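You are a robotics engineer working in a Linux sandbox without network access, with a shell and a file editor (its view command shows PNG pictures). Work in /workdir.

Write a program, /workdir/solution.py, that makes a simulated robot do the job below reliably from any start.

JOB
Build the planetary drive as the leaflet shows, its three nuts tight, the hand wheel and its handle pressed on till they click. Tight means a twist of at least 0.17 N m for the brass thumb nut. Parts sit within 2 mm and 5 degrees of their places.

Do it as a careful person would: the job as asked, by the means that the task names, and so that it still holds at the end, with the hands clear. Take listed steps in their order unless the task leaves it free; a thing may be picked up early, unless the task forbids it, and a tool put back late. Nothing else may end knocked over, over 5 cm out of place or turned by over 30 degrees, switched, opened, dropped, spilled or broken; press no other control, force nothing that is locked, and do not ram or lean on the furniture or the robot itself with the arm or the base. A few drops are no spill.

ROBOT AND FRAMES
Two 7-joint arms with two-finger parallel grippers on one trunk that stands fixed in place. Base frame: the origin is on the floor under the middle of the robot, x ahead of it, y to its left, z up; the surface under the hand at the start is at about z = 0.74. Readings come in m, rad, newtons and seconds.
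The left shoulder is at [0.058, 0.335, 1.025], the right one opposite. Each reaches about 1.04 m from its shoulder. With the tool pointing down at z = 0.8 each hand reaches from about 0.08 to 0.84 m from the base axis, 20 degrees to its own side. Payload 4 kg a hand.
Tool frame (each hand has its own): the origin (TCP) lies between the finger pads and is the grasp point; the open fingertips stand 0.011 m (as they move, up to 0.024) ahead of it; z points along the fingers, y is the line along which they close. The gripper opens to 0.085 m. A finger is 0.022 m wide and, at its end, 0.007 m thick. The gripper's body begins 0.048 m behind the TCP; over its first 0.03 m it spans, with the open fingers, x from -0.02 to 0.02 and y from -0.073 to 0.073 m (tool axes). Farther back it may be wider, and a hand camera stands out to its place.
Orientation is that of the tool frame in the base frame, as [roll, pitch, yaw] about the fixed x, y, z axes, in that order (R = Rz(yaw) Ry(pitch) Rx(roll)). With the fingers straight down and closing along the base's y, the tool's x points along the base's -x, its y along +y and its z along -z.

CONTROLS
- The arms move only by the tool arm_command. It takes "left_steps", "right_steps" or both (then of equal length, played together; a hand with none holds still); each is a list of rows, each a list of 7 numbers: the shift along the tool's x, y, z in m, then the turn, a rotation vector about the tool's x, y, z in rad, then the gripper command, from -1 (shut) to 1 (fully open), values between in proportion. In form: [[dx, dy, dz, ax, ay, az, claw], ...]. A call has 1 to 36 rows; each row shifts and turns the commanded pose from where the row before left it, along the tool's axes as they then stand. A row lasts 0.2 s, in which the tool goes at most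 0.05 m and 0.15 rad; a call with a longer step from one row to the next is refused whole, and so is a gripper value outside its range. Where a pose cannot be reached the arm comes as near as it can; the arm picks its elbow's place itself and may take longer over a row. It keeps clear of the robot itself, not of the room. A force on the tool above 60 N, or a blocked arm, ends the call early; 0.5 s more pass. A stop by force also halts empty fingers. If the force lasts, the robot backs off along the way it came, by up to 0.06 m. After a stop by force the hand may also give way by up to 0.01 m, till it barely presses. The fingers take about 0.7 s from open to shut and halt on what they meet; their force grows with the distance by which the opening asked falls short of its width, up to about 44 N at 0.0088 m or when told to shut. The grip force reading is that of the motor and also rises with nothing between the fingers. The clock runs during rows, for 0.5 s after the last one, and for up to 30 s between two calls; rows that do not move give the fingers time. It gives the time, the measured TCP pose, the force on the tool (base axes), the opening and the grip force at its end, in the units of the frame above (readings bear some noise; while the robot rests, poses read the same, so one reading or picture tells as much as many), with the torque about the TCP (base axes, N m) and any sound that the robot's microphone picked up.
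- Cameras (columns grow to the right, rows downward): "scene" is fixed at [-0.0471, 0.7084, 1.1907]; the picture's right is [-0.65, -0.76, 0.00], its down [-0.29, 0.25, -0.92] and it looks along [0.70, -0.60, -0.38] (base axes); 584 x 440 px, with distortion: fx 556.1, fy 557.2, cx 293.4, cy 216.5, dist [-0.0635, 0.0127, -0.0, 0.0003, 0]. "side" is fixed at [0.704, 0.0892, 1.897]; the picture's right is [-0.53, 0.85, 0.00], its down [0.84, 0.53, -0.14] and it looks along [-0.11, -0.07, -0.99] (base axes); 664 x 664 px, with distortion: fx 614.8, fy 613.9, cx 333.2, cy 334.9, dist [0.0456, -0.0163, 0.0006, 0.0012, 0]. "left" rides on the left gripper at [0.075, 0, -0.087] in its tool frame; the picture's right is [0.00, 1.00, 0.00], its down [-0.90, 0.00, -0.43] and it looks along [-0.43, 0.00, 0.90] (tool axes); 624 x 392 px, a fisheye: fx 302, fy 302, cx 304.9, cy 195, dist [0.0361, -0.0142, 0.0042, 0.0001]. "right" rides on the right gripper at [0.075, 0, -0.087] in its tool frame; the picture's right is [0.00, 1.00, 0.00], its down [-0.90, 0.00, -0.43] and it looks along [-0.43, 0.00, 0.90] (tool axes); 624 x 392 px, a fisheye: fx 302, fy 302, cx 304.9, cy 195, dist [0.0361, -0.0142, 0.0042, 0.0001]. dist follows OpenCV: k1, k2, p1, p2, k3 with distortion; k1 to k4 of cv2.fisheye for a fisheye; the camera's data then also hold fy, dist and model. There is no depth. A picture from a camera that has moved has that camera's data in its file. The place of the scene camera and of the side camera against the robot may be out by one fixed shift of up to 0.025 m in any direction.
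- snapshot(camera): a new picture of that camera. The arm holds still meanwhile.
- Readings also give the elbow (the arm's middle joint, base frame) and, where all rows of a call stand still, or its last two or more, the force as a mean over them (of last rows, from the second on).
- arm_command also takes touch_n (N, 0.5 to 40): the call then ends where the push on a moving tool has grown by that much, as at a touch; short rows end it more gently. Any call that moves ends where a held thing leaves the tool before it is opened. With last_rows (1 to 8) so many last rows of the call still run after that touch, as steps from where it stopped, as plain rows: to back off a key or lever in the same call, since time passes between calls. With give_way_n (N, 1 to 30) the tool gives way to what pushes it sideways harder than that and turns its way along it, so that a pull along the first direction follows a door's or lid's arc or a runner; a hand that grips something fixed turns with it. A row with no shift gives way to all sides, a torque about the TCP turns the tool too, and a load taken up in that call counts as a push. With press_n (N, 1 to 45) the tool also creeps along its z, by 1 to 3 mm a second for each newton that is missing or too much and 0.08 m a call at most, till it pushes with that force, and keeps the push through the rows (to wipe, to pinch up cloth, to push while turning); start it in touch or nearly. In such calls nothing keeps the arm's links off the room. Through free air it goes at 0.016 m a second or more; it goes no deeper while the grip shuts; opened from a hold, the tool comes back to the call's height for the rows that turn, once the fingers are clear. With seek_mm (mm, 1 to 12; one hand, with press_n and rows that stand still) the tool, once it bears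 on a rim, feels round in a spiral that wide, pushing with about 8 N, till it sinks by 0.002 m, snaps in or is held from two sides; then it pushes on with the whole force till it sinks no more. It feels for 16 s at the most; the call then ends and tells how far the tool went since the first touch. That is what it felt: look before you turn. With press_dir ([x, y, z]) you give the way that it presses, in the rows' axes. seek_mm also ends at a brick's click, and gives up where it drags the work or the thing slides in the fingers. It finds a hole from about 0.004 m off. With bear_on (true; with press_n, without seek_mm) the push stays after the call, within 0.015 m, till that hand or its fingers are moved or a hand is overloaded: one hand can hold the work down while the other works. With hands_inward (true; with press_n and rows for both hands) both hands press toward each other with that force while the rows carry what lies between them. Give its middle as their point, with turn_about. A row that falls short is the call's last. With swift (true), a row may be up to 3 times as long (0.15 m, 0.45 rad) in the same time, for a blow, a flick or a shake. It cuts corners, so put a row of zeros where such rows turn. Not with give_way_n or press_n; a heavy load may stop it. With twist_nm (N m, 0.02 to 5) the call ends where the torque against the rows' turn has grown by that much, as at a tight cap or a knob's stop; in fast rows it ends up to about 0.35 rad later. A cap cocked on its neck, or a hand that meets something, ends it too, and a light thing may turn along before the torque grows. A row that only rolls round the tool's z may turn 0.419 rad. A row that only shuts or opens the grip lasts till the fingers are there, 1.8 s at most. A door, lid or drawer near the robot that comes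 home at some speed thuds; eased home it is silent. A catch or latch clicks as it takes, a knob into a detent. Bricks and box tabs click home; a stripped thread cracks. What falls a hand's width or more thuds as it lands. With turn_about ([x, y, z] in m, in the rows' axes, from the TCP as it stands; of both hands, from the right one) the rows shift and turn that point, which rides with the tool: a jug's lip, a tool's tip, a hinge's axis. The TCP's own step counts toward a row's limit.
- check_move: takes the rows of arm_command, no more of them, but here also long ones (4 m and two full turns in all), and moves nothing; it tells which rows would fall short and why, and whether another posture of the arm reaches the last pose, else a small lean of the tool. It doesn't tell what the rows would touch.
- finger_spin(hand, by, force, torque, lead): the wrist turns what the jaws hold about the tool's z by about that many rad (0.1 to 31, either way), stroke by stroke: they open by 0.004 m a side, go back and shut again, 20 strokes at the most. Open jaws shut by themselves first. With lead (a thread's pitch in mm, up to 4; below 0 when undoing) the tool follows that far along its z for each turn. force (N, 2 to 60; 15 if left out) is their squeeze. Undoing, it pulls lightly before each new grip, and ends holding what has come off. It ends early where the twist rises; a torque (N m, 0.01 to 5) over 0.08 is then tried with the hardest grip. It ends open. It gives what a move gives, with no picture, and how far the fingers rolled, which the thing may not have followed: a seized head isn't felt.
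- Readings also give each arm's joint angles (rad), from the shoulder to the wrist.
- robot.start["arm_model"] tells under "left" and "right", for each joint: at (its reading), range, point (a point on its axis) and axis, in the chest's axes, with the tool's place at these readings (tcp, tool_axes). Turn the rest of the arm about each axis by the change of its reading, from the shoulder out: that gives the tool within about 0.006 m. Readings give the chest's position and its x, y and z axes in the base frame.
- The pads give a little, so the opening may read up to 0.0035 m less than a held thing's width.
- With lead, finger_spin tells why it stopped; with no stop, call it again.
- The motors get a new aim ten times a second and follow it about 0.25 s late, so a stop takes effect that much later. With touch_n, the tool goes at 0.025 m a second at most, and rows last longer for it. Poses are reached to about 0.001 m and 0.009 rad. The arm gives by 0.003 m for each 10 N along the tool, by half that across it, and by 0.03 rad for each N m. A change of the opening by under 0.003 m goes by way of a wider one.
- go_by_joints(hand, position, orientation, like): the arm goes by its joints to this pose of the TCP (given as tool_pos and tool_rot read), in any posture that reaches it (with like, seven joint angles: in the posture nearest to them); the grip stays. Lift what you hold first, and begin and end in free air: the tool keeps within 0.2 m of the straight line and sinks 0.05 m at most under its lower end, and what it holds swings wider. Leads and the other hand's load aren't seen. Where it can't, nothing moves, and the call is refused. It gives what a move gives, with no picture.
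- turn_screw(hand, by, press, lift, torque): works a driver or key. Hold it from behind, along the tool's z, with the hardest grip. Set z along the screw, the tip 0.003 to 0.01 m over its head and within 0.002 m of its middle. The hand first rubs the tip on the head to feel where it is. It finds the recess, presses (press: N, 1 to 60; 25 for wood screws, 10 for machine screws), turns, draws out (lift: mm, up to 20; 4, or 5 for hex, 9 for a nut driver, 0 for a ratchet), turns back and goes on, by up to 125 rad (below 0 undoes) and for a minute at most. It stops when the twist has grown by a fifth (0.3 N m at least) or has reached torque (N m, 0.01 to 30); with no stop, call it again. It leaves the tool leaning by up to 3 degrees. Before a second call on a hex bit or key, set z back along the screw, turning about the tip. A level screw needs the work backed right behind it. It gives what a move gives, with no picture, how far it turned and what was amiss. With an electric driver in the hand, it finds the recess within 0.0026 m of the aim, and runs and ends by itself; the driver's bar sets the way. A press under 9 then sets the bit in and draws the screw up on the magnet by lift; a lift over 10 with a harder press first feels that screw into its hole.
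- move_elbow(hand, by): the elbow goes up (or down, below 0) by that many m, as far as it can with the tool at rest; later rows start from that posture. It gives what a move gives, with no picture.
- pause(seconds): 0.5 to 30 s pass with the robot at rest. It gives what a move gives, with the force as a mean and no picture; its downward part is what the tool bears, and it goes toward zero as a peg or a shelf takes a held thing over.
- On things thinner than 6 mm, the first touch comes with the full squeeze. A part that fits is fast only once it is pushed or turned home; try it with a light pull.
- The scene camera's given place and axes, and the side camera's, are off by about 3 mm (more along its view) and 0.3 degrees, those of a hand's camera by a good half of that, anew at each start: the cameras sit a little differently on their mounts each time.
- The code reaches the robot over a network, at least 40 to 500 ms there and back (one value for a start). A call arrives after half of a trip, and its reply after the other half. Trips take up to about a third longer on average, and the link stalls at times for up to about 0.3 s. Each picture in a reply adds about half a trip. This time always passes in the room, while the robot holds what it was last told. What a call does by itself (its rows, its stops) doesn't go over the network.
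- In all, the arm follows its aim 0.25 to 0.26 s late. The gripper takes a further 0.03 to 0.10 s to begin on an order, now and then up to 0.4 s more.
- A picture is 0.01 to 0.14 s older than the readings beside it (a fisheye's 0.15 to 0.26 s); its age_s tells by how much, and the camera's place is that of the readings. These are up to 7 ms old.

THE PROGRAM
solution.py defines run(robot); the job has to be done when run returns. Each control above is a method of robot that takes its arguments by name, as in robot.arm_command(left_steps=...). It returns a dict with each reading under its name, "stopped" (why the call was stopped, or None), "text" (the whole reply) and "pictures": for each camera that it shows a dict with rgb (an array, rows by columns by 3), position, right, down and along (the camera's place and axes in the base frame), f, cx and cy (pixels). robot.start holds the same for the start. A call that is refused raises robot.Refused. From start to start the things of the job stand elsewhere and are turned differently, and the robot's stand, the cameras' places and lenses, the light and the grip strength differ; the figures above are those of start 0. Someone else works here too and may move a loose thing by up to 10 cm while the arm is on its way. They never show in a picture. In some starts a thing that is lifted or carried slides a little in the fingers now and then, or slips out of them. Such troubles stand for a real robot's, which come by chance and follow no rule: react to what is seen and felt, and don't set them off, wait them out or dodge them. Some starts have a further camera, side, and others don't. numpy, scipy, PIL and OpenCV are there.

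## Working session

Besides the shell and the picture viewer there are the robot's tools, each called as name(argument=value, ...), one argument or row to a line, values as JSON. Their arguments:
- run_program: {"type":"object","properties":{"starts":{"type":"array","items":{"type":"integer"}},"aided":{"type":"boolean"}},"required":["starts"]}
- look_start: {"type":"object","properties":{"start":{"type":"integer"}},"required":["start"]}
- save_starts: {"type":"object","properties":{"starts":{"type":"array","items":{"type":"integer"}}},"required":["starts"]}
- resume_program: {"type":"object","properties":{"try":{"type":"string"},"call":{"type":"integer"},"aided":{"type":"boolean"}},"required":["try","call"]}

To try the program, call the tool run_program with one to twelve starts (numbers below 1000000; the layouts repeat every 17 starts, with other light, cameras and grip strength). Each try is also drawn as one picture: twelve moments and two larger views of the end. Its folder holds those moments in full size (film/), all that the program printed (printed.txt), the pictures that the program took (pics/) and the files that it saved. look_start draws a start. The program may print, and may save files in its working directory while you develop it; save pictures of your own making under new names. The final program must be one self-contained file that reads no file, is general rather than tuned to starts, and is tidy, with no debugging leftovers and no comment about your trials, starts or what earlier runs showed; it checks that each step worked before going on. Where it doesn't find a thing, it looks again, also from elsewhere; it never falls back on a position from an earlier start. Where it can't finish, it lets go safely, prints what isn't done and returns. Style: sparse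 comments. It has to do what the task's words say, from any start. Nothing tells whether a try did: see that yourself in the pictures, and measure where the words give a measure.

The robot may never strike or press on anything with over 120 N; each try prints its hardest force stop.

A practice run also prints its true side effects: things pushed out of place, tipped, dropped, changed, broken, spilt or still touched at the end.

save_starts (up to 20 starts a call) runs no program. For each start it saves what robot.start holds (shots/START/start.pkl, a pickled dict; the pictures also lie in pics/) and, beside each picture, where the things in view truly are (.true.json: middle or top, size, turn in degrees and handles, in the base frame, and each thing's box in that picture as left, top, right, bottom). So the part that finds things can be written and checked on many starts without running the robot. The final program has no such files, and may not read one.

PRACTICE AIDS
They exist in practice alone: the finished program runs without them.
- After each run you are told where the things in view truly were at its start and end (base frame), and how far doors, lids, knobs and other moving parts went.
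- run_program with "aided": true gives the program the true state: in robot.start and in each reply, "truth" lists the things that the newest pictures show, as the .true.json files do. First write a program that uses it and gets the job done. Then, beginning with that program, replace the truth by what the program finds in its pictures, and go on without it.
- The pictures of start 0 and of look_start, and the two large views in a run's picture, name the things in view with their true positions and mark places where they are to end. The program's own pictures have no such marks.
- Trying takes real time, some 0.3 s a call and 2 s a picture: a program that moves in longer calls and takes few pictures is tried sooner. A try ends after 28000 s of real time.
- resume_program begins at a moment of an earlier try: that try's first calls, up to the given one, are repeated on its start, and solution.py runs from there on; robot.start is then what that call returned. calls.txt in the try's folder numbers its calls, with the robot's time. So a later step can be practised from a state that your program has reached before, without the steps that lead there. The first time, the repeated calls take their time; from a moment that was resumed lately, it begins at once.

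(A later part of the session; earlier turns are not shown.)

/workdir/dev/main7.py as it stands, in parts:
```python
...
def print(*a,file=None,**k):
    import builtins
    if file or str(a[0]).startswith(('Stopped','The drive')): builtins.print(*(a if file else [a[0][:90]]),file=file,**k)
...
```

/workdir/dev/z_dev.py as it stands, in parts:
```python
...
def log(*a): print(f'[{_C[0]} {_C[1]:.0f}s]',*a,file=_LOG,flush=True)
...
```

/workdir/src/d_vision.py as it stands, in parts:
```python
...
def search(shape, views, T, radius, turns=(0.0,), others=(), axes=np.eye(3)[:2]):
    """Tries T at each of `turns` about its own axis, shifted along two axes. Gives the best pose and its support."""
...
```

```bash
cd /workdir; grep -n -B14 -A28 "sought" runs/036_start120/log.txt | cut -c1-260 | head -90; cat dev/main7.py
```

```text
90-[90 157s]     stray ring misfit 0.86 tilt 180 at [652. 202. 754.] low -4.2 score 0.27
91-[90 157s]   traced ring score 0.61 at [650.9 201.2 739.9] tilt 0
92-[90 157s]   seen ring [0.2 0.1 0. ] score 0.65 colour 1.00
93-[90 157s] direct [2.7, 2.1]
94-[90 157s] pick ring left [651. 201. 740.] yaw 4.52 lean 0
95-[92 165s]    (look 33 left) [ 0.4  1.1  0.6  0.9 -0.5  1.3 -1.3]
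96-[92 165s]   seen ring [0.  0.6 0. ] score 0.51 colour 1.00
97-[96 169s]   gripped 18.2 err [-0.6  0.8  0.9] F [ 0.3 -0.4  1.4] G 22.2
98-[99 173s]    (look 34 left) [ 0.6  1.2  0.6  0.4 -0.5  1.6 -2. ]
99-[99 173s]   hold fixed [-0.5  0.1 -0. ] [ 0.  0. -0.] 0.75; moved [-0.5  0.1 -0. ] [ 0.  0. -0.] 0.75; free [-0.5  0.2 -0.3] [-0.  -0.2 -0. ] 0.77;
100-[105 178s]   over seat: yaw 4.71 lean 0 miss 0.77 [ 0.03 -0.58 66.28] rot [-0.4  0.1  0.2] F [ 1.1 -1.4 -0.6] w 18.2
101-[106 180s]    ! arm_command ['stopped in row 1 (left hand): touch']
102-[106 180s]   lowered [ 0.23 -0.78 66.08] rot [-0.4  0.1  0.2] F [ 0.1 -0.5  0.7] w 18.2
103-[107 186s]    ! arm_command ['left hand out of reach, approached as far as the arm can: row 3 (row 3: joint 4 at its end (1 is at the shoulder); short by 0.0 m and 0.0 rad)', 'the left tool went since the first touch: [0.0187, 0.0347, -0.024]', 'stopped in
104:[107 186s]   sought [18.5  35.84 42.94] rot [4.8 0.9 1.3] F [ 1.   0.8 -1. ] w 0.0
105-[108 203s]    ! arm_command ['left hand out of reach, approached as far as the arm can: row 3 (row 3: joint 4 at its end (1 is at the shoulder); short by 0.0 m and 0.0 rad)', 'the left tool went since the first touch: [-0.0003, 0.0044, -0.0376]']
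106:[108 203s]   sought [ 16.49  40.8  -33.3 ] rot [ 3.2  4.5 -0. ] F [-0.7 -0.1 -0.3] w 0.0
107-[112 208s]    (look 35 left) [ 0.5  1.2  0.5  0.2 -0.5  1.7 -1.9]
108-[112 208s]   built ring [ 0.23 -0.67  0.32] yaw 0.4 score 0.16
109-[112 208s] TROUBLE the ring is not seated
110-[114 210s]    (look 36 left) [ 0.5  1.1  0.5  0.4 -0.4  1.6 -1.3]
111-[116 213s]    (look 37 left) [ 0.5  1.1  0.3  0.5 -0.2  1.6  0.1]
112-[118 216s]    (look 38 left) [ 0.5  1.1  0.1  0.5 -0.1  1.6  1.6]
113-[120 220s]    (look 39 left) [ 0.4  1.1 -0.1  0.5  0.1  1.6  3. ]
114-[120 220s]   carrier by 0.2 to -0.1 score 0.51
115-[120 220s]   built ring [-0.7  -0.6   0.03] yaw 0.1 score 0.13
116-[120 220s]   seen sun carrier [-6.   2.9  0. ] score 0.12 colour 0.00
117-[120 220s]   seen planet [0.1 0.1 0. ] score 0.60 colour 1.00
118-[120 220s]   seen bearing [-0.2  0.3  0. ] score 0.67 colour 1.00
119-[120 220s]     stray ring misfit 0.30 tilt 8 at [621. -38. 836.] low 79.7 score 0.68
120-[120 220s]     stray ring misfit 0.47 tilt 166 at [623. -36. 837.] low 66.0 score 0.32
121-[120 220s]     stray ring misfit 0.30 tilt 8 at [621. -38. 836.] low 79.6 score 0.68
122-[120 220s]     stray ring misfit 2.50 tilt 6 at [620. -37. 748.] low -4.5 score 0.14
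123-[120 220s]     stray ring misfit 0.60 tilt 178 at [623. -37. 837.] low 77.8 score 0.29
124-[120 220s]     stray ring misfit 2.52 tilt 178 at [621. -33. 758.] low -2.4 score 0.14
125-[122 225s]    (look 40 left) [ 0.6  1.  -0.1  0.4  0.1  1.7  3. ]
126-[124 229s]    (look 41 left) [ 0.6  1.   0.   0.4 -0.   1.7  1.6]
127-[126 232s]    (look 42 left) [ 0.6  1.   0.3  0.4 -0.2  1.7  0.1]
128-[128 236s]    (look 43 left) [ 0.7  1.   0.4  0.4 -0.3  1.7 -1.4]
129-[128 236s]     stray ring misfit 0.23 tilt 8 at [623. -38. 836.] low 80.2 score 0.66
130-[128 236s]     stray ring misfit 0.28 tilt 172 at [623. -38. 832.] low 65.7 score 0.58
131-[128 236s]     stray ring misfit 0.23 tilt 8 at [623. -38. 836.] low 80.2 score 0.66
132-[128 236s]     stray ring misfit 2.03 tilt 5 at [624. -37. 744.] low -9.6 score 0.17
133-[128 236s]     stray ring misfit 0.51 tilt 177 at [621. -38. 836.] low 74.5 score 0.37
134-[128 236s]     stray ring misfit 2.02 tilt 177 at [623. -38. 758.] low -2.5 score 0.14
exec_main=None
_bring=Job.bring; _seen=set(); _rng=[None]
def _bring2(self,arm,target):
    rng=_rng[0]; k=len(self.built); part=arm.held
    if k not in _seen and rng.random()<PROB:
        _seen.add(k)
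        goal = target.best(arm, shifted(inverse(arm.hold), 1.5 * UP), arm.aim)[1]
        if goal is not None:
            T=arm.leaned(shifted(goal, UP * (target.rise + 10)) @ inverse(arm.hold))
            path=route(arm,T,self.obstacles(part)); R=rng.uniform(apart(goal[:3,3],self.base.place),75+0.7*part.shape.radius)
            n=next((i for i,P in enumerate(path) if apart((P@arm.hold)[:3,3],self.base.place)<R),len(path)-1)
            rows=arm.rows(path[:n+1],150)
            if len(rows)>8: arm.send(rows[:-8]); rows=rows[-8:]
            rows[-1][6]=(part.width+10)/42.5-1
            arm.asked=part.width+10; arm.send(rows+[arm.row()]*3)
            log('DROP',part.kind,np.round((arm.tool@arm.hold)[:3,3]-self.base.place))
            self.loose.remove(part); arm.held=None
            raise Trouble('provoked')
    _seen.add(k)
    return _bring(self,arm,target)
Job.bring=_bring2
_run=run; _init=Job.__init__; _attempt=Job.attempt
def _init2(self,robot):
    _init(self,robot); _J.append(self); _rng[0]=np.random.default_rng(int(abs(self.arms[0].tool[0,3])*1000)%1000+SEED)
def _attempt2(self,step):
    dump(self,f'{len(self.built):02d}'); log('=====',len(self.built),step.kind); return _attempt(self,step)
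Job.__init__=_init2; Job.attempt=_attempt2
def print(*a,file=None,**k):
    import builtins
    if file or str(a[0]).startswith(('Stopped','The drive')): builtins.print(*(a if file else [a[0][:90]]),file=file,**k)
def run(robot): _run(Spy(robot))
PROB,SEED=0.35,0
```

```bash
cd /workdir; grep -h "lowered" runs/02[89]*/log.txt runs/03[26]*/log.txt | wc -l; python - <<'E'
import glob,re
for f in sorted(glob.glob('/workdir/runs/02[89]*/log.txt')+glob.glob('/workdir/runs/03[26]*/log.txt')):
    step=''
    for l in open(f):
        if '=====' in l: step=l.split('=====')[1].strip()
        m=re.search(r'lowered \[(.*?)\].*F \[(.*?)\]',l)
        if m:
            z=float(m[1].split()[2]); F=[float(x) for x in m[2].split()]
            k=step.split(' ',1)[1]
            if (k in('bearing','pulley carrier','ring','bridge') and z>1.2) or (k in ('planet','sun','sun carrier') and z>5): print(f.split('/')[3],step,z,F)
E
```

```text
425
028_start102 3 planet 13.29 [0.4, -0.1, 0.5]
028_start102 3 planet 12.39 [0.0, 1.1, 2.2]
028_start102 5 planet 13.79 [1.0, -1.1, 0.9]
028_start102 5 planet 12.99 [0.6, -0.8, 1.3]
028_start103 4 planet 12.87 [-0.1, 0.1, 0.9]
028_start104 3 planet 11.72 [-0.2, -1.2, -0.4]
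028_start105 3 planet 9.11 [0.4, 0.8, 0.5]
028_start105 3 planet 9.51 [1.3, 0.7, 2.1]
028_start105 3 planet 9.01 [-1.0, -0.6, 0.1]
028_start105 3 planet 9.91 [-0.1, 2.3, 1.9]
028_start105 4 planet 13.61 [0.0, -0.8, -0.4]
028_start105 5 planet 12.62 [0.9, -1.0, 1.4]
028_start105 5 planet 11.61 [1.1, -0.4, 0.4]
028_start105 13 bearing 3.62 [-1.2, 0.2, 6.1]
028_start106 6 sun carrier 13.27 [0.3, 0.4, -0.9]
028_start107 8 planet 13.51 [-0.3, 0.2, 1.1]
029_start109 4 planet 14.4 [-1.1, 0.2, 1.6]
029_start109 4 planet 13.9 [-2.3, -0.5, 1.5]
029_start109 4 planet 9.6 [0.0, -0.6, 0.0]
029_start112 10 planet 15.31 [0.1, -1.1, 0.1]
029_start112 10 planet 14.32 [-0.7, -0.3, 0.7]
029_start112 10 planet 10.11 [0.4, 0.8, 0.7]
029_start113 5 planet 9.28 [-0.9, 0.1, 0.0]
029_start113 5 planet 9.98 [0.7, 1.1, 0.9]
029_start113 9 planet 14.79 [-0.9, 0.7, 1.5]
029_start113 9 planet 14.29 [0.1, -0.6, 1.1]
029_start113 9 planet 15.48 [0.4, -0.6, -0.3]
032_start108 9 planet 14.08 [-0.8, -0.6, 0.7]
032_start108 9 planet 13.88 [0.0, -0.2, 1.8]
032_start108 9 planet 14.98 [-0.3, -0.9, 0.6]
032_start108 9 planet 14.88 [-1.2, -0.9, 0.8]
032_start108 9 planet 14.38 [0.1, 0.5, 0.3]
032_start108 9 planet 13.78 [-0.2, -0.2, 0.3]
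032_start108 9 planet 9.68 [-0.6, 0.2, 1.5]
032_start108 10 planet 7.97 [0.9, -0.1, 0.9]
032_start108 10 planet 8.77 [0.9, -1.1, 0.8]
032_start115 4 planet 14.41 [0.1, -0.7, -0.1]
032_start117 4 planet 14.36 [-0.6, -0.2, 0.9]
032_start117 4 planet 14.06 [-2.1, 0.5, 1.6]
036_start119 4 planet 13.89 [-0.3, 0.7, 1.8]
036_start119 4 planet 13.59 [0.4, -0.1, 0.0]
036_start119 4 planet 14.91 [-0.8, -0.4, -0.1]
036_start119 4 planet 9.31 [0.7, 0.1, -1.1]
036_start119 12 bridge 13.11 [0.7, 1.0, 0.3]
036_start120 2 ring 66.08 [0.1, -0.5, 0.7]
036_start120 3 planet 14.42 [0.8, 0.7, 1.6]
036_start120 3 planet 12.13 [0.9, -0.4, 0.7]
036_start124 3 planet 13.38 [0.3, 0.8, 1.6]
036_start124 3 planet 12.97 [0.7, 2.0, 1.7]
036_start124 3 planet 13.67 [0.7, 2.2, 2.7]
036_start124 3 planet 14.07 [1.1, 1.6, 2.6]
036_start124 3 planet 9.67 [-0.4, 0.3, 1.1]
```

```bash
cd /workdir; sed -n 100,106p runs/036_start120/log.txt; sed -n 100,110p runs/036_start120/calls.txt | cut -c1-250; grep -h -B3 -A1 "sought" runs/0[23]*/log.txt | cut -c1-420 | tail -50
```

```text
[105 178s]   over seat: yaw 4.71 lean 0 miss 0.77 [ 0.03 -0.58 66.28] rot [-0.4  0.1  0.2] F [ 1.1 -1.4 -0.6] w 18.2
[106 180s]    ! arm_command ['stopped in row 1 (left hand): touch']
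[106 180s]   lowered [ 0.23 -0.78 66.08] rot [-0.4  0.1  0.2] F [ 0.1 -0.5  0.7] w 18.2
[107 186s]    ! arm_command ['left hand out of reach, approached as far as the arm can: row 3 (row 3: joint 4 at its end (1 is at the shoulder); short by 0.0 m and 0.0 rad)', 'the left tool went since the first touch: [0.0187, 0.0347, -0.024]', 'stopped in row 3 (left hand): the held thing left the tool; the commanded pose is now the measured one']
[107 186s]   sought [18.5  35.84 42.94] rot [4.8 0.9 1.3] F [ 1.   0.8 -1. ] w 0.0
[108 203s]    ! arm_command ['left hand out of reach, approached as far as the arm can: row 3 (row 3: joint 4 at its end (1 is at the shoulder); short by 0.0 m and 0.0 rad)', 'the left tool went since the first touch: [-0.0003, 0.0044, -0.0376]']
[108 203s]   sought [ 16.49  40.8  -33.3 ] rot [ 3.2  4.5 -0. ] F [-0.7 -0.1 -0.3] w 0.0
100 174.4 s arm_command
101 175.2 s arm_command
102 176.0 s arm_command
103 176.8 s arm_command
104 177.5 s arm_command
105 178.3 s arm_command
106 179.6 s arm_command
107 185.8 s arm_command
108 202.8 s arm_command
109 204.0 s arm_command
110 205.9 s arm_command
[210 394s]   lowered [-0.63  1.76 10.2 ] rot [0.3 0.7 0.1] F [-1.4  0.2  2. ] w 14.9
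[211 412s]    ! arm_command ['the right tool went since the first touch: [-0.002, 0.0008, -0.002]']
[211 412s]   sought [-2.29  2.49  8.01] rot [ 0.6  0.6 -0.7] F [-1.4  0.6  8.7] w 14.9
[212 429s]    ! arm_command ['the right tool went since the first touch: [-0.0034, -0.0005, 0.0001]']
[212 429s]   sought [-5.2   2.17  8.15] rot [ 0.9 -0.5  1.3] F [6.6 2.3 5.9] w 14.9
[212 429s] TROUBLE the planet does not go down
--
[231 456s]    ! arm_command ['stopped in row 1 (right hand): touch']
[231 456s]   lowered [-1.07  1.82 14.47] rot [0.2 0.1 0.4] F [-0.8 -0.1  0.6] w 14.7
[232 459s]    ! arm_command ['the right tool went since the first touch: [0.0003, 0.0006, -0.0046]', 'stopped in row 3 (right hand): it sank and bears again, or is held from two sides; the commanded pose is now the measured one']
[232 459s]   sought [-1.33  2.39  9.64] rot [-0.   1.5  0.1] F [ 0.  -0.5  2.6] w 14.7
[233 477s]    ! arm_command ['the right tool went since the first touch: [-0.0002, -0.0023, -0.0012]']
[233 477s]   sought [-1.17  0.95  8.12] rot [ 0.5  1.  -1. ] F [5.  1.  8.2] w 14.7
[233 477s] TROUBLE the planet does not go down
--
[249 501s]    ! arm_command ['stopped in row 1 (right hand): touch']
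[249 501s]   lowered [-0.34  0.74 10.07] rot [-0.1  0.   0. ] F [-0.2  0.4  1.5] w 15.2
[250 514s]    ! arm_command ['the right tool went since the first touch: [-0.0028, -0.008, -0.002]']
[250 514s]   sought [-2.92 -7.02  7.34] rot [-0.4 -0.4  3.3] F [ 2.3 -4.   9.1] w 14.7
[251 524s]    ! arm_command ['the right tool went since the first touch: [0.0013, -0.0092, 0.0005]']
[251 524s]   sought [ -1.66 -15.71   7.75] rot [ 0.2 -0.3  4.5] F [3.1 2.5 8.9] w 14.7
[251 524s] TROUBLE the planet does not go down
--
[146 268s]    ! arm_command ['stopped in row 1 (right hand): touch']
[146 268s]   lowered [ 0.22 -0.25 10.11] rot [-0.4 -0.3  0.1] F [1.  0.1 0.8] w 10.2
[147 286s]    ! arm_command ['the right tool went since the first touch: [0.0018, 0.0019, -0.0011]']
[147 286s]   sought [2.38 2.47 8.41] rot [ 0.  -0.1 -0.3] F [-1.7  0.3  7.2] w 10.2
[148 294s]    ! arm_command ['the right tool went since the first touch: [-0.0022, 0.0001, -0.0104]', 'stopped in row 3 (right hand): it sank and bears again, or is held from two sides; the commanded pose is now the measured one']
[148 294s]   sought [ 0.99  1.72 -1.89] rot [-0.7 -0.8 -0. ] F [ 0.2 -0.5  0.9] w 9.6
[152 299s]    (look 42 right) [ 0.4  1.1 -0.5  0.5  0.5  1.6 -0.3]
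--
[354 504s]   over seat: yaw 2.09 lean 0 miss 0.34 [ 0.33  0.02 17.42] rot [-0.1 -0.   0. ] F [ 0.6 -0.6 -0.1] w 25.3
[355 505s]   lowered [ 0.51 -0.    3.62] rot [-0.1 -0.2  0.1] F [-1.2  0.2  6.1] w 25.3
[356 507s]    ! arm_command ['the left tool went since the first touch: [-0.0009, 0.0013, -0.006]', 'stopped in row 3 (left hand): it sank and bears again, or is held from two sides; the commanded pose is now the measured one']
[356 507s]   sought [ 0.08  1.09 -2.07] rot [-0.3 -1.4  0.2] F [ 0.  -0.8  0.2] w 25.3
[360 511s]    (look 75 left) [ 0.3  1.1 -0.9  0.9  0.7  1.4  0.2]
--
[639 1134s]    ! arm_command ['stopped in row 1 (left hand): touch']
[639 1134s]   lowered [ 0.17 -1.53 13.11] rot [-0.  -0.2  0.2] F [0.7 1.  0.3] w 10.0
[640 1142s]    ! arm_command ['the left tool went since the first touch: [-0.0007, 0.0007, -0.0002]', 'stopped in row 3 (left hand): it sank and bears again, or is held from two sides; the commanded pose is now the measured one']
[640 1142s]   sought [ 0.   -0.15 -1.3 ] rot [-0.3 -0.5  0.5] F [0.6 0.3 1.1] w 10.0
[644 1146s]    (look 205 left) [ 0.2  1.2 -1.2  0.5  1.1  1.7  2.5]
--
[106 180s]    ! arm_command ['stopped in row 1 (left hand): touch']
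[106 180s]   lowered [ 0.23 -0.78 66.08] rot [-0.4  0.1  0.2] F [ 0.1 -0.5  0.7] w 18.2
[107 186s]    ! arm_command ['left hand out of reach, approached as far as the arm can: row 3 (row 3: joint 4 at its end (1 is at the shoulder); short by 0.0 m and 0.0 rad)', 'the left tool went since the first touch: [0.0187, 0.0347, -0.024]', 'stopped in row 3 (left hand): the held thing left the tool; the commanded pose is now the measured one']
[107 186s]   sought [18.5  35.84 42.94] rot [4.8 0.9 1.3] F [ 1.   0.8 -1. ] w 0.0
[108 203s]    ! arm_command ['left hand out of reach, approached as far as the arm can: row 3 (row 3: joint 4 at its end (1 is at the shoulder); short by 0.0 m and 0.0 rad)', 'the left tool went since the first touch: [-0.0003, 0.0044, -0.0376]']
[108 203s]   sought [ 16.49  40.8  -33.3 ] rot [ 3.2  4.5 -0. ] F [-0.7 -0.1 -0.3] w 0.0
[112 208s]    (look 35 left) [ 0.5  1.2  0.5  0.2 -0.5  1.7 -1.9]
```

```bash
cd /workdir; tail -3 runs/036_start120/log.txt | cut -c1-200; cat src/e_find.py
```

```text
[982 1704s]   lowered [ 0.28 -0.3  -0.68] rot [ 0.2 -0.3  0.1] F [-1.4 -0.5  0.6] w 19.0
[986 1708s]    (look 210 right) [ 0.4  0.9 -0.3  0.9  0.3  1.4  0.4]
[986 1708s]   built handle [ 0.06 -0.33  0.34] yaw 0.0 score 0.54
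# ---------------------------------------------------------------- finding parts

TABLE = 740.0
SHAPES = make_shapes()
HUES = {'ring': (184, 14), 'planet': (22, 9), 'sun carrier': (45, 8), 'sun': (2, 9), 'bridge': (222, 14),
        'nut': (40, 9), 'handle': (125, 25)}
# Turn after which a part looks the same again; 0 for round ones.
PERIOD = {'base': THIRD, 'bearing': 0, 'pulley carrier': THIRD, 'ring': THIRD, 'planet': TOOTH, 'sun carrier': THIRD,
          'sun': TOOTH, 'bridge': THIRD, 'nut': 0, 'wheel': 2 * np.pi, 'handle': 0}
# Thickness, and radii of the circles on top.
DISCS = {'wheel': (12.0, (26.2, 4.0)), 'bearing': (7.8, (12.9, 10.9, 6.9, 5.2))}
FLAT = (4, 4, 0, 0, 0, 0.15)


def ramp(value, start, end):
    return np.clip((value - start) / (end - start), 0, 1)


def tint(view):
    """Hue, saturation and brightness of each pixel, with the grey of the table taken as white."""
    if view.tint is None:
        rgb = view.smooth[:250, 60:-60].reshape(-1, 3)[::7] + 1
        grey = rgb[(np.ptp(rgb, axis=1) < 0.3 * rgb.max(1)) & (rgb.max(1) > 0.8 * np.median(rgb.max(1)))]
        white = np.percentile(grey if len(grey) else rgb, 60, axis=0).astype(np.float32)
        view.tint = cv2.cvtColor(view.smooth / white, cv2.COLOR_RGB2HSV)
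    return view.tint


def likeness(kind, view):
    """Per pixel, how much it looks like that kind of part."""
    hue, saturation, value = np.moveaxis(tint(view), 2, 0)
    if kind in HUES:
        middle, width = HUES[kind]
        return np.exp(-(wrap(hue - middle, 360) / width) ** 4) * ramp(saturation, *(0.1, 0.3) if kind == 'nut' else (0.2, 0.4))
    if kind == 'glare':
        return np.maximum(ramp(value, 1.15, 1.3), ramp(view.smooth.min(2), 215, 235))
    busy = ramp(cv2.GaussianBlur(np.abs(value - cv2.GaussianBlur(value, (0, 0), 3.0)), (0, 0), 1.5), 0.015, 0.07)
    if kind == 'clutter':
        return busy
    plain = cv2.erode(ramp(saturation, 0.35, 0.25), np.ones((5, 5)))
    dark = ramp(value, 0.95, 0.6)
    return plain * {'base': dark, 'wheel': np.maximum(dark, 0.7 * busy), 'bearing': busy, 'grey': 1,
                    'pulley carrier': np.maximum(busy, ramp(value, 1.15, 1.3))}[kind]


def clarity(view, points):
    """How well a view shows things on the table at these points: best from near and from above."""
    ray = view.camera[:3, 3] - points
    distance = np.linalg.norm(ray, axis=-1)
    return view.sees(points) * (np.maximum(ray[..., 2], 0) / distance) ** 3 * 300 / distance


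def face_pin(views, T):
    """The wheel at T, turned so that its pin is where the views show it, and how well they show it."""
    near, anywhere = (search(SHAPES['pin'], views, T, 1.0, np.arange(-most, most, 0.06)) for most in (0.27, np.pi))
    found, support = anywhere if anywhere[1] > near[1] + 0.06 else near
    x, y, _ = apply(inverse(T) @ found, [WHEEL_PIN, 0, 0])
    return T @ upright(0, 0, 0, np.arctan2(y, x)), support


def locate(kind, views, T, radius, others=(), any_turn=True):
    """Looks for the upright part within `radius` of T. Gives its pose and a score, 0 to 1."""
    shape, period = SHAPES[kind], PERIOD[kind]
    turns = np.arange(0, period, 5 / shape.radius if period > 1 else 0.13) if period and any_turn else (0.0,)
    T, support = search(shape, views, T, radius, np.arange(-2, 3) * np.pi / 45 if kind == 'wheel' else turns, others)
    if support <= 0:
        return T, 0.0
    if kind == 'wheel':
        T = face_pin(views, T)[0]
    return fit_pose(shape, views, T, FLAT if period else FLAT[:2] + (0,) * 4, (3, 1.5), others)


def colour_match(kind, views, T):
    """How well the part's top has its colour, less how far its surroundings have that colour too. Glare hides colour."""
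    shape = SHAPES[kind]

    def median(points, glare):
        found = [v.sample(np.maximum(likeness(kind if kind in HUES else 'grey', v), glare * likeness('glare', v)),
                          v.project(points)[None])[0][v.sees(points)] for v in views]
        return np.median(np.concatenate(found)) if any(map(len, found)) else 0.0

    around = apply(T, polar(shape.radius + 9, np.arange(0, 6.28, 0.1)))
    return median(apply(T, shape.tops), 0.8) - 0.6 * median(around, 0) * (kind in HUES)


def fit_in_hand(shape, view, hold, spread):
    """Refines a part's pose in the tool frame. The spread is along and about the tool's level axes and the part's own."""
    up = hold[:3, 2]
    ahead = np.cross([0, 1, 0], up)
    axes = np.c_[ahead, np.cross(up, ahead), up] / [np.linalg.norm(ahead), np.linalg.norm(ahead), 1]
    pivot = frame([0, 0, 20], axes)

    def moved(x):
        return pivot @ frame(x[:3], rot(x[3:] * [1, 1, 0])) @ inverse(pivot) @ hold @ upright(0, 0, 0, x[5])

    x, score, _ = align(shape, [view], lambda x, v: (v.tool @ moved(x), v.camera), spread)
    return moved(x), x, score


def find_leaflet(views, base):
    sheet = Sheet()
    views = sorted(views, key=lambda v: -clarity(v, base[:3, 3] + [[200, -200, 0], [200, 0, 0], [200, 200, 0]]).sum())[:5]
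    guesses = [frame(base[:3, 3] + [x, y, 3], rot([0, -np.pi / 3, 0])) for x in (160, 220, 280) for y in range(-150, 151, 60)]
    guesses = [search(sheet, views, search(sheet, views, T, 45)[0], 12) for T in guesses]
    T, score = fit_pose(sheet, views, max(guesses, key=lambda g: g[1])[0], (5, 5, 2, 0, 0.05, 0.05), (6, 4, 2))
    return T if score > 0.25 else None


class Chart:
    """The views laid over the table, seen from above."""
    CELL = 2.0

    def __init__(self, views, low, high):
        self.views = views
        xy = np.meshgrid(*(np.arange(a, b, self.CELL) for a, b in zip(low, high)), indexing='ij')
        self.points = np.dstack([*xy, np.full_like(xy[0], TABLE + 10)])
        self.pixels = [v.project(self.points) for v in views]
        coarse = self.points[::3, ::3]
        self.weights = np.array([cv2.resize(cv2.erode(clarity(v, coarse), np.ones((3, 3))), xy[0].shape[::-1])
                                 for v in views]) ** 2
        self.open = np.ones(xy[0].shape, bool)

    def close(self, points, margin):
        taken = np.zeros(self.open.shape, np.uint8)
        cells = np.rint((points[:, :2] - self.points[0, 0, :2]) / self.CELL).astype(int)
        taken[tuple(cells[((cells >= 0) & (cells < taken.shape)).all(1)].T)] = 1
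        self.open &= cv2.distanceTransform(1 - taken, cv2.DIST_L2, 3) > margin / self.CELL

    def blend(self, kind):
        seen = sum(w * v.sample(likeness(kind, v), uv) for v, uv, w in zip(self.views, self.pixels, self.weights))
        return seen / (self.weights.sum(0) + 1e-3)

    def border(self):
        """The y of the yellow line that parts this job from the next, if it shows."""
        yellow = np.percentile(self.blend('sun carrier'), 65, axis=0)
        return self.points[0, np.argmax(yellow), 1] if yellow.max() > 0.3 else None

    def peaks(self, kind):
        """Places that have the part's colour and size, the likeliest first."""
        shape = SHAPES[kind]
        line = np.arange(-(shape.radius // self.CELL) - 8, shape.radius // self.CELL + 9) * self.CELL
        r = np.hypot(*np.meshgrid(line, line))
        counts, ends = np.histogram(np.linalg.norm(shape.tops[:, :2], axis=1), np.arange(0, shape.radius + 4, 4))
        inside = np.interp(r, ends[1:] - 2, counts / (ends[1:] - 2), right=0)
        around = (r > shape.radius + 6) & (r < shape.radius + 14)
        match = cv2.filter2D(self.blend(kind), -1, inside / inside.sum() - 0.7 * around / around.sum())
        tops = (match == cv2.dilate(match, np.ones((11, 11)))) & (match > 0.15) & self.open
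        return self.points[tops][np.argsort(-match[tops])]

    def find(self, kind, count, border=None, least=0.3):
        """Poses of up to `count` upright parts of this kind; their places are closed to later searches."""
        shape, tried, found = SHAPES[kind], [], []
        for place in [p for p in self.peaks(kind) if border is None or p[1] > border - 38][:count + 6]:
            rim = place + polar(0.7 * shape.radius, np.arange(6))
            views = sorted(self.views, key=lambda v: -clarity(v, rim).mean())[:3]
            T, score = locate(kind, views, upright(*place[:2], TABLE), 9 + 0.1 * shape.radius)
            tried.append((score * colour_match(kind, views, T), T))
            if sum(s > 0.5 for s, _ in tried) >= count:
                break
        log(kind, ' '.join(f'{s:.2f}({T[0,3]:.0f},{T[1,3]:.0f})' for s, T in tried))
        for score, T in sorted(tried, key=lambda t: -t[0]):
            if score > least and len(found) < count and all(apart(T[:3, 3], F[:3, 3]) > shape.radius for F in found):
                found.append(T)
                self.close(apply(T, shape.hull), 9)
        return found


def unexplained(kind, view, known):
    """The pixels that look like this kind of part, those where one of the known (kind, pose) pairs looks the same,
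    and each pixel's distance to the known parts."""
    depths = np.full((2, *view.rgb.shape[:2]), 1e4, np.float32)
    for other, T in known:
        points = apply(T, SHAPES[other].skin)
        points = points[view.sees(points)]
        if len(points):
            distance = np.linalg.norm(points - view.camera[:3, 3], axis=1)
            dots = np.full_like(depths[0], 1e4)
            np.minimum.at(dots, tuple(np.rint(view.project(points)).astype(int).T[::-1]), distance)
            similar = abs(HUES[other][0] - HUES[kind][0]) < 24 if {kind, other} <= set(HUES) else not {kind, other} & set(HUES)
            size = 2 * int(view.focal[0] * SHAPES[other].grain / distance.mean()) + 3
            depths[int(similar)] = np.minimum(depths[int(similar)], cv2.erode(dots, np.ones((size, size))))
    doubtful = depths[1] < np.minimum(cv2.dilate(depths[0], np.ones((7, 7))), 1e4)
    mask = cv2.morphologyEx((likeness(kind, view) > 0.4).astype(np.uint8), cv2.MORPH_CLOSE, np.ones((3, 3)))
    return cv2.morphologyEx(mask * ~doubtful, cv2.MORPH_OPEN, np.ones((3, 3))), doubtful & (mask > 0), depths.min(0)


def blobs(shape, views, masks, centre, radius):
    """Clouds of places that the views agree on, those of the part's size first."""
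    line = np.arange(-radius, radius, 3.0)
    grid = np.stack(np.meshgrid(centre[0] + line, centre[1] + line, TABLE + np.arange(2, 125, 3.0)), -1)
    flat = grid.reshape(len(line), -1, 3)
    votes = np.array([v.sample(m, v.project(flat)) for v, m in zip(views, masks)]).reshape(-1, *grid.shape[:3]) > 0
    near = votes.sum(0) >= 2
    votes = votes[:, near]
    seen = np.array([v.sees(grid[near]) for v in views])
    near[near] = ((votes & seen).sum(0) >= np.maximum(0.7 * seen.sum(0), 2))
    labels, count = label(near)
    sizes = np.bincount(labels.ravel())[1:] / (len(shape.skin) * shape.grain ** 3 / 27)
    return [grid[labels == i + 1] for i in np.argsort(-sizes)[:3] if sizes[i] > 0.1]


def fit_outline(shape, outlines, T, rounds):
    """Moves T till the part fills its outlines: (view, pixels to cover, tree of those it may cover). Gives it and the misfit."""
    skin = shape.skin[::len(shape.skin) // 500 + 1]
    for _ in range(rounds):
        points, middle = apply(T, skin), apply(T, shape.middle)
        rows, errors = [], []
        for view, pixels, tree in outlines:
            uv, slope = view.project(points), (view.project(middle + np.eye(3)) - view.project(middle)).T
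            scale = np.linalg.norm(slope, 2)
            pixels = pixels[::len(pixels) // 200 + 1]
            own = np.r_[np.arange(0, len(uv), 3), cKDTree(uv).query(pixels)[1]]
            error = (np.vstack([tree.data[tree.query(uv[::3])[1]], pixels]) - uv[own]) / scale
            distance = np.linalg.norm(error, axis=1) + 1e-6
            pull = error / distance[:, None] @ slope / scale
            rows.append(np.c_[pull, np.cross(points[own] - middle, pull) / shape.radius])
            errors.append(np.maximum(distance - 0.5 * shape.grain, 0))
        rows, errors = np.vstack(rows), np.concatenate(errors)
        weights = (errors > 0) / (1 + (errors / (0.25 * shape.radius)) ** 2)
        step = 1.5 * np.linalg.solve((rows.T * weights) @ rows + 3 * np.eye(6), (rows.T * weights) @ errors)
        T = frame(middle + step[:3], rot(step[3:] / shape.radius)) @ shifted(T, -middle)
        T = shifted(T, UP * max(TABLE - apply(T, skin)[:, 2].min(), 0))
    return T, np.minimum(errors, 3).mean()


def attitudes(kind):
    """Orientations spread evenly over all that a part can have."""
    spins = np.arange(4) * np.pi / 6 if PERIOD[kind] == THIRD else (0.0,)
    return [rot_z(2.4 * i) @ rot([0, np.arccos(1 - i / 14.5), 0]) @ rot_z(spin) for i in range(30) for spin in spins]


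def fit_freely(kind, views, T, others):
    """Edge fit of a part that may lie any way up."""
    shape, period = SHAPES[kind], PERIOD[kind]
    turns = np.arange(0, period, 0.13) if period == TOOTH else (0.0,)
    T = search(shape, views, T, 2.0, turns, others)[0]
    x, score, _ = align(shape, views, lambda x, view: (T @ nudged(np.eye(4), x), view.camera),
                        (2, 2, 2, 0.1, 0.1, 0.1 * bool(period)), others=others)
    return T @ nudged(np.eye(4), x), score


def outlines_of(cloud, views, layers):
    outlines = []
    for view, (mask, doubtful, depth) in zip(views, layers):
        labels = label(mask)[0]
        hit = view.sample(labels.astype(np.float32), np.rint(view.project(cloud[::len(cloud) // 2000 + 1]))[None])
        own = np.isin(labels, hit[hit > 0])
        if own.sum() > 20 and view.sees(cloud).mean() > 0.8:
            hidden = depth < np.linalg.norm(cloud.mean(0) - view.camera[:3, 3]) - 5
            outlines.append((view, np.argwhere(own)[:, ::-1], cKDTree(np.argwhere(own | doubtful | hidden)[:, ::-1])))
    return sorted(outlines, key=lambda outline: -len(outline[1]))[:4]


def circles(radii, views, centre, radius):
    """Places, at any height, round which the views show level circles of these radii; the likeliest first."""
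    line = np.arange(-radii[0] // 1 - 2, radii[0] // 1 + 4)
    x, y = np.meshgrid(line, line)
    r = np.hypot(x, y) + 1e-6
    weight = sum(np.exp(-((r - each) / 1.3) ** 2) / np.sqrt(each) for each in radii)
    kernels = (x * x - y * y) * weight / r ** 2, 2 * x * y * weight / r ** 2
    line = np.arange(-radius, radius, 1.0)
    x, y = np.meshgrid(centre[0] + line, centre[1] + line)
    heights, matches = TABLE + np.arange(6, 130, 3.0), []
    for z in heights:
        field = sum(edge_field(v.sample(v.smooth, v.project(np.dstack([x, y, np.full_like(x, z)])))) for v in views)
        matches.append(sum(cv2.filter2D(field[..., i], -1, kernels[i], borderType=cv2.BORDER_CONSTANT) for i in (0, 1)))
    best = np.max(matches, axis=0)
    tops = best == cv2.dilate(best, np.ones((15, 15)))
    return np.c_[x[tops], y[tops], heights[np.argmax(matches, axis=0)[tops]]][np.argsort(-best[tops])]


def find_disc(kind, views, known, centre, radius):
    """Looks for a fallen grey disc, which does not stand out by its colour. Gives the likeliest pose and its score."""
    shape, (thickness, radii), best = SHAPES[kind], DISCS[kind], (None, 0.0)
    leans = [np.zeros(3), *polar(0.2, np.arange(6) * np.pi / 3), *polar(0.42, np.arange(10) * np.pi / 5), *polar(0.65, np.arange(12) * np.pi / 6)]
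    for place in circles(radii, views, centre, radius)[:8]:
        near = [v for v in views if v.sees(place[None])[0]]
        others = [(SHAPES[k], T) for k, T in known if apart(T[:3, 3], place) < SHAPES[k].radius + shape.radius + 20]
        poses = [frame(place, rot(lean)) @ upright(0, 0, -thickness) for lean in leans]
        if len(near) < 2 or colour_match(kind, near, poses[0]) < 0.5:
            continue
        T = max((search(shape, near, T, 3.0) for T in poses), key=lambda found: found[1])[0]
        if kind == 'wheel':
            T, support = face_pin(near, T)
            if support < 0.16:
                T = T @ frame(thickness * UP, rot_z(np.arctan2(T[2, 1], T[2, 0])) @ rot([np.pi, 0, 0]))
        pose, score = fit_freely(kind, near, T, others)
        skin = apply(pose, shape.skin)
        inside = np.mean(sum(other.holds(apply(inverse(P), skin)) for other, P in others) + (skin[:, 2] < TABLE))
        log(f'    disc {kind} at {np.round(place)} tilt {np.degrees(tilt_of(pose)):.0f} low {skin[:, 2].min() - TABLE:.1f} inside {inside:.2f} score {score:.2f}')
        best = max(best, (pose, score - inside), key=lambda found: found[1])
    return best


def find_stray(kind, views, known, centre, radius):
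    """Looks for a part that may have fallen. Gives the likeliest pose and its score."""
    shape = SHAPES[kind]
    best = find_disc(kind, views, known, centre, radius) if kind in DISCS else (None, 0.0)
    if best[1] > 0.35:
        return best
    layers = [unexplained(kind, v, known) for v in views]
    for cloud in blobs(shape, views, [layer[0] for layer in layers], centre, radius):
        outlines, middle = outlines_of(cloud, views, layers), cloud.mean(0)
        if len(outlines) < 2:
            continue
        fits = [(frame(middle - R @ shape.middle, R), 0) for R in attitudes(kind)]
        for keep, rounds in ((None, 4), (20, 12)):
            fits = sorted((fit_outline(shape, outlines, T, rounds) for T, _ in fits[:keep]), key=lambda fit: fit[1])
        guesses = []
        for T, _ in fits:
            if len(guesses) < 4 and all(np.linalg.norm(T[:3, 2] - G[:3, 2]) > 0.3 for G in guesses):
                guesses.append(T)
        for R in (np.eye(3), DOWN):
            T = frame(apply(fits[0][0], shape.middle) - R @ shape.middle, R @ rot_z(yaw_of(fits[0][0])))
            guesses += [T, shifted(T, UP * (TABLE - apply(T, shape.skin)[:, 2].min()))]
        others = [(SHAPES[k], T) for k, T in known if apart(T[:3, 3], middle) < SHAPES[k].radius + shape.radius + 20]
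        for T in guesses:
            pose, score = fit_freely(kind, [outline[0] for outline in outlines], T, others)
            misfit, low = fit_outline(shape, outlines, pose, 1)[1], apply(pose, shape.skin)[:, 2].min() - TABLE
            log(f'    stray {kind} misfit {misfit:.2f} tilt {np.degrees(tilt_of(pose)):.0f} at {np.round(apply(pose, shape.middle))} low {low:.1f} score {score:.2f}')
            score -= 0.3 * misfit + 0.1 * max(-1 - low, 0)
            if score > best[1]:
                best = pose, score
    if kind == 'bearing' and best[1] and best[0][2, 2] < 0:
        return best[0] @ frame(shape.height * UP, DOWN), best[1]
    return best


def calibrate(views, base):
    """Fits the cameras' mounts (one list of views for each hand) and the base's pose to each other."""
    mounts = [group[0].mount for group in views]
    hand = {id(v): i for i, group in enumerate(views) for v in group}

    def mount(x, i):
        return nudged(mounts[i], x[6 + 6 * i:12 + 6 * i])

    spread = [5, 5, 0.1, 0, 0, 0.05] + [0.3, 0.3, 0.3, 0.003, 0.003, 0.003] * len(views)
    x, score, _ = align(SHAPES['base'], sum(views, []), lambda x, v: (nudged(base, x), v.tool @ mount(x, hand[id(v)])),
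                        spread, (6, 4, 2.5, 1.5))
    return nudged(base, x), [mount(x, i) for i in range(len(views))], score
```

```bash
cd /workdir; cat src/b_shapes.py src/d_vision.py
```

```text
# ---------------------------------------------------------------- shapes of the parts

def circle(radius, at=(0.0, 0.0)):
    return polar(radius, np.linspace(0, 2 * np.pi, 48, endpoint=False))[:, :2] + np.asarray(at)[:2]


def toothed(count, flank):
    """Outline with a tooth on the x axis; flank lists (radius, half width) from the tooth's foot to its middle."""
    half = [(r, np.arcsin(w / r)) for r, w in flank]
    tooth = [(r, -a) for r, a in half] + half[::-1]
    return np.array([polar(r, a + 2 * np.pi * k / count)[:2] for k in range(count) for r, a in tooth])


def bar(start, end, half_width, angle):
    corners = np.array([[start, -half_width], [end, -half_width], [end, half_width], [start, half_width]])
    return corners @ rot_z(angle)[:2, :2].T


def resample(outline, spacing):
    closed = np.vstack([outline, outline[:1]])
    run = np.r_[0, np.cumsum(np.linalg.norm(np.diff(closed, axis=0), axis=1))]
    at = np.linspace(0, run[-1], max(12, int(run[-1] / spacing)), endpoint=False) + 0.3

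    def along(s):
        return np.stack([np.interp(s % run[-1], run, closed[:, i]) for i in (0, 1)], 1)

    tangent = along(at + 0.2) - along(at - 0.2)
    return along(at), tangent / np.linalg.norm(tangent, axis=1)[:, None]


class Shape:
    """A part as upright prisms (outline, bottom, top), less the prisms in `holes`."""
    CELL = 0.25

    def __init__(self, solids, holes=(), lines=(), spacing=1.0):
        self.radius = max(np.linalg.norm(o, axis=1).max() for o, _, _ in solids)
        self.levels = np.unique([z for _, a, b in [*solids, *holes] for z in (a, b)]).astype(float)
        self.height = max(b for _, _, b in solids)
        self.half = int(self.radius / self.CELL) + 3
        self.layers = np.zeros((len(self.levels) + 1, 2 * self.half + 1, 2 * self.half + 1), np.uint8)
        for value, prisms in ((1, solids), (0, holes)):
            for outline, bottom, top in prisms:
                corners = np.round((outline / self.CELL + self.half) * 16).astype(np.int32)
                for i in range(*np.searchsorted(self.levels, [bottom, top]) + 1):
                    cv2.fillPoly(self.layers[i], [corners], value, shift=4)
        self.walls, rims = [], []
        for sign, prisms in ((1, solids), (-1, holes)):
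            for outline, bottom, top in prisms:
                xy, tangent = resample(outline, spacing)
                tangent = np.c_[tangent, np.zeros(len(xy))]
                out = sign * np.cross(tangent, UP)
                if sign > 0:
                    self.walls.append((outline, bottom, top))
                for z in (bottom, top):
                    p = np.c_[xy, np.full(len(xy), z)]
                    sides = [a * out + b * UP for a in (-0.4, 0.4) for b in (-0.3, 0.3)]
                    filled = np.array([self.holds(p + s) for s in sides])
                    free = sum(s * ~f[:, None] for s, f in zip(sides, filled))
                    rims.append(np.c_[p, tangent, free][filled.sum(0) == 1])
        for outline, z in lines:
            xy, tangent = resample(outline, spacing)
            n = len(xy)
            rims.append(np.c_[xy, np.full(n, z), tangent, np.zeros((n, 3)), np.full(n, 0.3)])
        self.rims = np.vstack(rims)
        line = np.arange(-self.radius, self.radius, min(2.5, self.radius / 8))
        xy = np.stack(np.meshgrid(line, line), -1).reshape(-1, 2)
        top = np.max([z * self.holds(np.c_[xy, np.full(len(xy), z - 0.1)]) for z in self.levels], axis=0)
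        self.tops = np.c_[xy, top][top > 0]
        sides = [(resample(outline, 2.0)[0], z) for outline, bottom, top in solids for z in np.arange(top, bottom, -8)]
        self.hull = np.vstack([self.tops] + [np.c_[xy, np.full(len(xy), z)] for xy, z in sides])
        self.grain = max(1.5, self.radius / 22)
        line = np.arange(-self.radius, self.radius, self.grain)
        inside = np.stack(np.meshgrid(line, line, np.arange(0.5, self.height, self.grain)), -1).reshape(-1, 3)
        inside = inside[self.holds(inside)]
        self.middle = inside.mean(0)
        buried = np.all([self.holds(inside + self.grain * d) for d in (*np.eye(3), *-np.eye(3))], axis=0)
        self.skin = np.vstack([inside[~buried], self.rims[::2, :3]])

    def holds(self, p):
        ij = np.clip(np.rint(p[..., :2] / self.CELL).astype(int) + self.half, 0, 2 * self.half)
        return self.layers[np.searchsorted(self.levels, p[..., 2]), ij[..., 1], ij[..., 0]] > 0

    def hides(self, points, eye):
        rays = eye - points
        rays /= np.linalg.norm(rays, axis=1)[:, None]
        reach = min(np.hypot(2 * self.radius, self.height), np.linalg.norm(eye - points.mean(0)))
        steps = np.r_[np.arange(0.5, 12, 0.7), np.arange(12, reach, 2.0)]
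        return self.holds(points[:, None] + rays[:, None] * steps[:, None]).any(1)

    def edges(self, eye):
        """Edge points seen from `eye` (in the part's frame) and their directions."""
        found = [self.rims]
        for outline, bottom, top in self.walls:
            side = np.roll(outline, -1, 0) - outline
            to_eye = eye[:2] - outline
            front = side[:, 1] * to_eye[:, 0] - side[:, 0] * to_eye[:, 1] > 0
            before = np.roll(side, 1, 0)
            convex = before[:, 0] * side[:, 1] - before[:, 1] * side[:, 0] > 0
            z = np.arange(bottom + 1.2, top - 1.0, 1.2)
            for i in np.flatnonzero((front != np.roll(front, 1)) & convex):
                out = np.array([-to_eye[i, 1], to_eye[i, 0], 0.0]) / np.linalg.norm(to_eye[i])
                out *= 0.45 * np.sign(out[:2] @ (before[i] + side[i])[::-1].dot(np.diag([1, -1])))
                found.append(np.c_[np.tile(outline[i], (len(z), 1)), z, np.tile(np.r_[UP, out], (len(z), 1))])
        found = np.vstack(found)
        lifted = found[:, :3] + found[:, 6:]
        seen = ~self.holds(lifted) & ~self.hides(lifted, eye)
        return found[seen, :3], found[seen, 3:6]


# ---------------------------------------------------------------- pictures

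class View:
    """One hand-camera picture. `tool` is the TCP's frame, `mount` the camera's frame in it."""

    def __init__(self, picture, tool, mount, opening):
        self.rgb = np.ascontiguousarray(picture['rgb'])
        self.focal = np.array([picture['f'], picture.get('fy', picture['f'])], float)
        self.centre = np.array([picture['cx'], picture['cy']], float)
        self.dist = np.array(picture['dist'], float)
        self.tool, self.mount, self.opening = tool, mount, opening
        self.size = np.array(self.rgb.shape[1::-1])
        self.smooth = cv2.GaussianBlur(self.rgb.astype(np.float32), (0, 0), 0.6)
        self.field, self.tint = edge_field(self.smooth), None

    @property
    def camera(self):
        return self.tool @ self.mount

    def pixels(self, q):
        r = np.hypot(q[..., 0], q[..., 1]) + 1e-9
        angle = np.arctan2(r, q[..., 2])
        k, a2 = self.dist, angle * angle
        scale = angle * (1 + a2 * (k[0] + a2 * (k[1] + a2 * (k[2] + a2 * k[3])))) / r
        return q[..., :2] * scale[..., None] * self.focal + self.centre

    def project(self, points):
        return self.pixels(apply(inverse(self.camera), points))

    def sample(self, image, uv):
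        uv = uv.astype(np.float32)
        return cv2.remap(image, uv[..., 0], uv[..., 1], cv2.INTER_LINEAR, borderMode=cv2.BORDER_REPLICATE)

    def sees(self, points):
        """Which points lie inside the picture and are not behind the gripper."""
        uv = self.project(points)
        seen = ((uv > 3) & (uv < self.size - 4)).all(-1)
        seen &= np.linalg.norm((uv - self.centre) / self.focal, axis=-1) < 1.04
        eye = self.mount[:3, 3]
        ray = apply(inverse(self.tool), points) - eye
        ray[np.abs(ray) < 1e-6] = 1e-6
        for low, high in finger_boxes(self.opening):
            a, b = (low - 1 - eye) / ray, (high + 1 - eye) / ray
            enter, leave = np.minimum(a, b).max(-1), np.maximum(a, b).min(-1)
            seen &= (enter > leave) | (enter > 1)
        return seen


def visible_edges(shape, T, view, others=()):
    """Edge points of `shape` at T that the view shows, past the (shape, pose) pairs in `others`."""
    eye = view.camera[:3, 3]
    points, directions = shape.edges(apply(inverse(T), eye))
    world = apply(T, points)
    keep = view.sees(world) & (np.linalg.norm(
        view.project(apply(T, points + directions)) - view.project(world), axis=1)
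        > 0.3 * view.focal[0] / np.linalg.norm(world - eye, axis=1))
    for other, pose in others:
        if keep.any():
            back = inverse(pose)
            keep[keep] = ~other.hides(apply(back, world[keep] + 0.3 * UP), apply(back, eye))
    return points[keep], directions[keep]


def image_normals(view, to_camera, points, directions):
    uv = view.pixels(apply(to_camera, points))
    along = view.pixels(apply(to_camera, points + 0.1 * directions)) - uv
    along /= np.linalg.norm(along, axis=1)[:, None] + 1e-12
    return uv, along[:, ::-1] * [1, -1]


def nearest_edges(view, uv, normal, reach):
    """For each point, the offset along its normal to the likeliest edge, and a weight for it."""
    steps = np.arange(-np.ceil(reach) - 1.5, np.ceil(reach) + 1.6, 0.5)
    profile = view.sample(view.smooth, uv[:, None] + normal[:, None] * steps[:, None])
    slope = np.linalg.norm(profile[:, 2:] - profile[:, :-2], axis=2)
    before, here, after = slope[:, :-2], slope[:, 1:-1], slope[:, 2:]
    at = steps[2:-2]
    peak = (here >= before) & (here > after)
    best = np.argmax(peak * np.sqrt(here) * np.exp(-0.5 * (at / (0.6 * reach)) ** 2), axis=1)
    pick = np.arange(len(uv)), best
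    offset = at[best] + 0.25 * (before[pick] - after[pick]) / np.minimum(before[pick] - 2 * here[pick] + after[pick], -1e-3)
    strength = here[pick] ** 2
    return offset, peak[pick] * strength / (strength + 8.0 ** 2)


def align(shape, views, place, spread, reaches=(4, 2.5, 1.5), others=()):
    """Edge fit. place(x, view) gives the part's pose and the camera's; spread is how free each of x is."""
    spread = np.asarray(spread, float)
    x, free = np.zeros(len(spread)), np.flatnonzero(spread)
    score, count = 0.0, 0

    def to_camera(x, view):
        part, camera = place(x, view)
        return inverse(camera) @ part

    for reach in reaches:
        edges = [(v, *visible_edges(shape, v.camera @ to_camera(x, v), v, others)) for v in views]
        edges = [e for e in edges if len(e[1]) > 5]
        if not edges:
            return x, 0.0, 0
        for _ in range(3):
            J, error, weight = [], [], []
            for view, points, directions in edges:
                uv, normal = image_normals(view, to_camera(x, view), points, directions)
                offset, trust = nearest_edges(view, uv, normal, reach)
                columns = []
                for i in free:
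                    step = np.zeros(len(x))
                    step[i] = 1e-3 * spread[i]
                    columns.append(((view.pixels(apply(to_camera(x + step, view), points)) - uv) * normal).sum(1) * 1e3)
                J.append(np.array(columns).T)
                error.append(offset)
                weight.append(trust)
            J, error, weight = np.vstack(J), np.concatenate(error), np.concatenate(weight)
            step, prior = np.zeros(len(free)), x[free] / spread[free]
            for _ in range(4):
                w = weight / (1 + ((error - J @ step) / (0.35 * reach)) ** 2)
                step = np.linalg.solve((J.T * w) @ J + np.eye(len(free)), (J.T * w) @ error - prior)
            x[free] += step * spread[free]
        score, count = float(np.mean(weight * np.exp(-((error - J @ step) / 0.8) ** 2))), len(error)
    return x, score, count


def fit_pose(shape, views, T, spread, reaches=(4, 2.5, 1.5), others=()):
    """Refines T; spread is per shift along and turn about the base axes. Gives the pose and a score, 0 to 1."""
    x, score, _ = align(shape, views, lambda x, view: (nudged(T, x), view.camera), spread, reaches, others)
    return nudged(T, x), score


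def edge_field(image):
    """Per pixel, the doubled angle of the edge's normal as a vector of length 0 (flat) to 1."""
    gx, gy = (cv2.Sobel(image, cv2.CV_32F, *d) / 8 for d in ((1, 0), (0, 1)))
    xx, yy, xy = (gx * gx).sum(2), (gy * gy).sum(2), (gx * gy).sum(2)
    total = xx + yy
    floor = 25 + 0.5 * cv2.GaussianBlur(total, (0, 0), 2.0)
    return cv2.GaussianBlur(np.dstack([xx - yy, 2 * xy]) / (total + floor)[..., None], (0, 0), 0.7)


def search(shape, views, T, radius, turns=(0.0,), others=(), axes=np.eye(3)[:2]):
    """Tries T at each of `turns` about its own axis, shifted along two axes. Gives the best pose and its support."""
    step = 1.4 * min(np.linalg.norm(v.camera[:3, 3] - T[:3, 3]) / v.focal[0] for v in views)
    line = np.arange(-np.ceil(radius / step), np.ceil(radius / step) + 1) * step
    shifts = np.stack(np.meshgrid(line, line), -1).reshape(-1, 2)
    shifts = shifts[np.linalg.norm(shifts, axis=1) <= radius + step / 2]
    best = (T, -1.0)
    for turn in turns:
        pose = T @ upright(0, 0, 0, turn)
        total, count = np.zeros(len(shifts)), 0
        for view in views:
            points, directions = visible_edges(shape, pose, view, others)
            every = len(points) // 300 + 1
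            points, directions = points[::every], directions[::every]
            if len(points) < 5:
                continue
            uv, normal = image_normals(view, inverse(view.camera) @ pose, points, directions)
            moves = np.array([view.project(apply(pose, points) + a) - uv for a in axes])
            field = view.sample(view.field, uv + np.tensordot(shifts, moves, 1))
            total += field[..., 0] @ (normal[:, 0] ** 2 - normal[:, 1] ** 2) + field[..., 1] @ (2 * normal.prod(1))
            count += len(points)
        i = np.argmax(total)
        if count and total[i] / count > best[1]:
            best = shifted(pose, shifts[i] @ axes), total[i] / count
    return best
```

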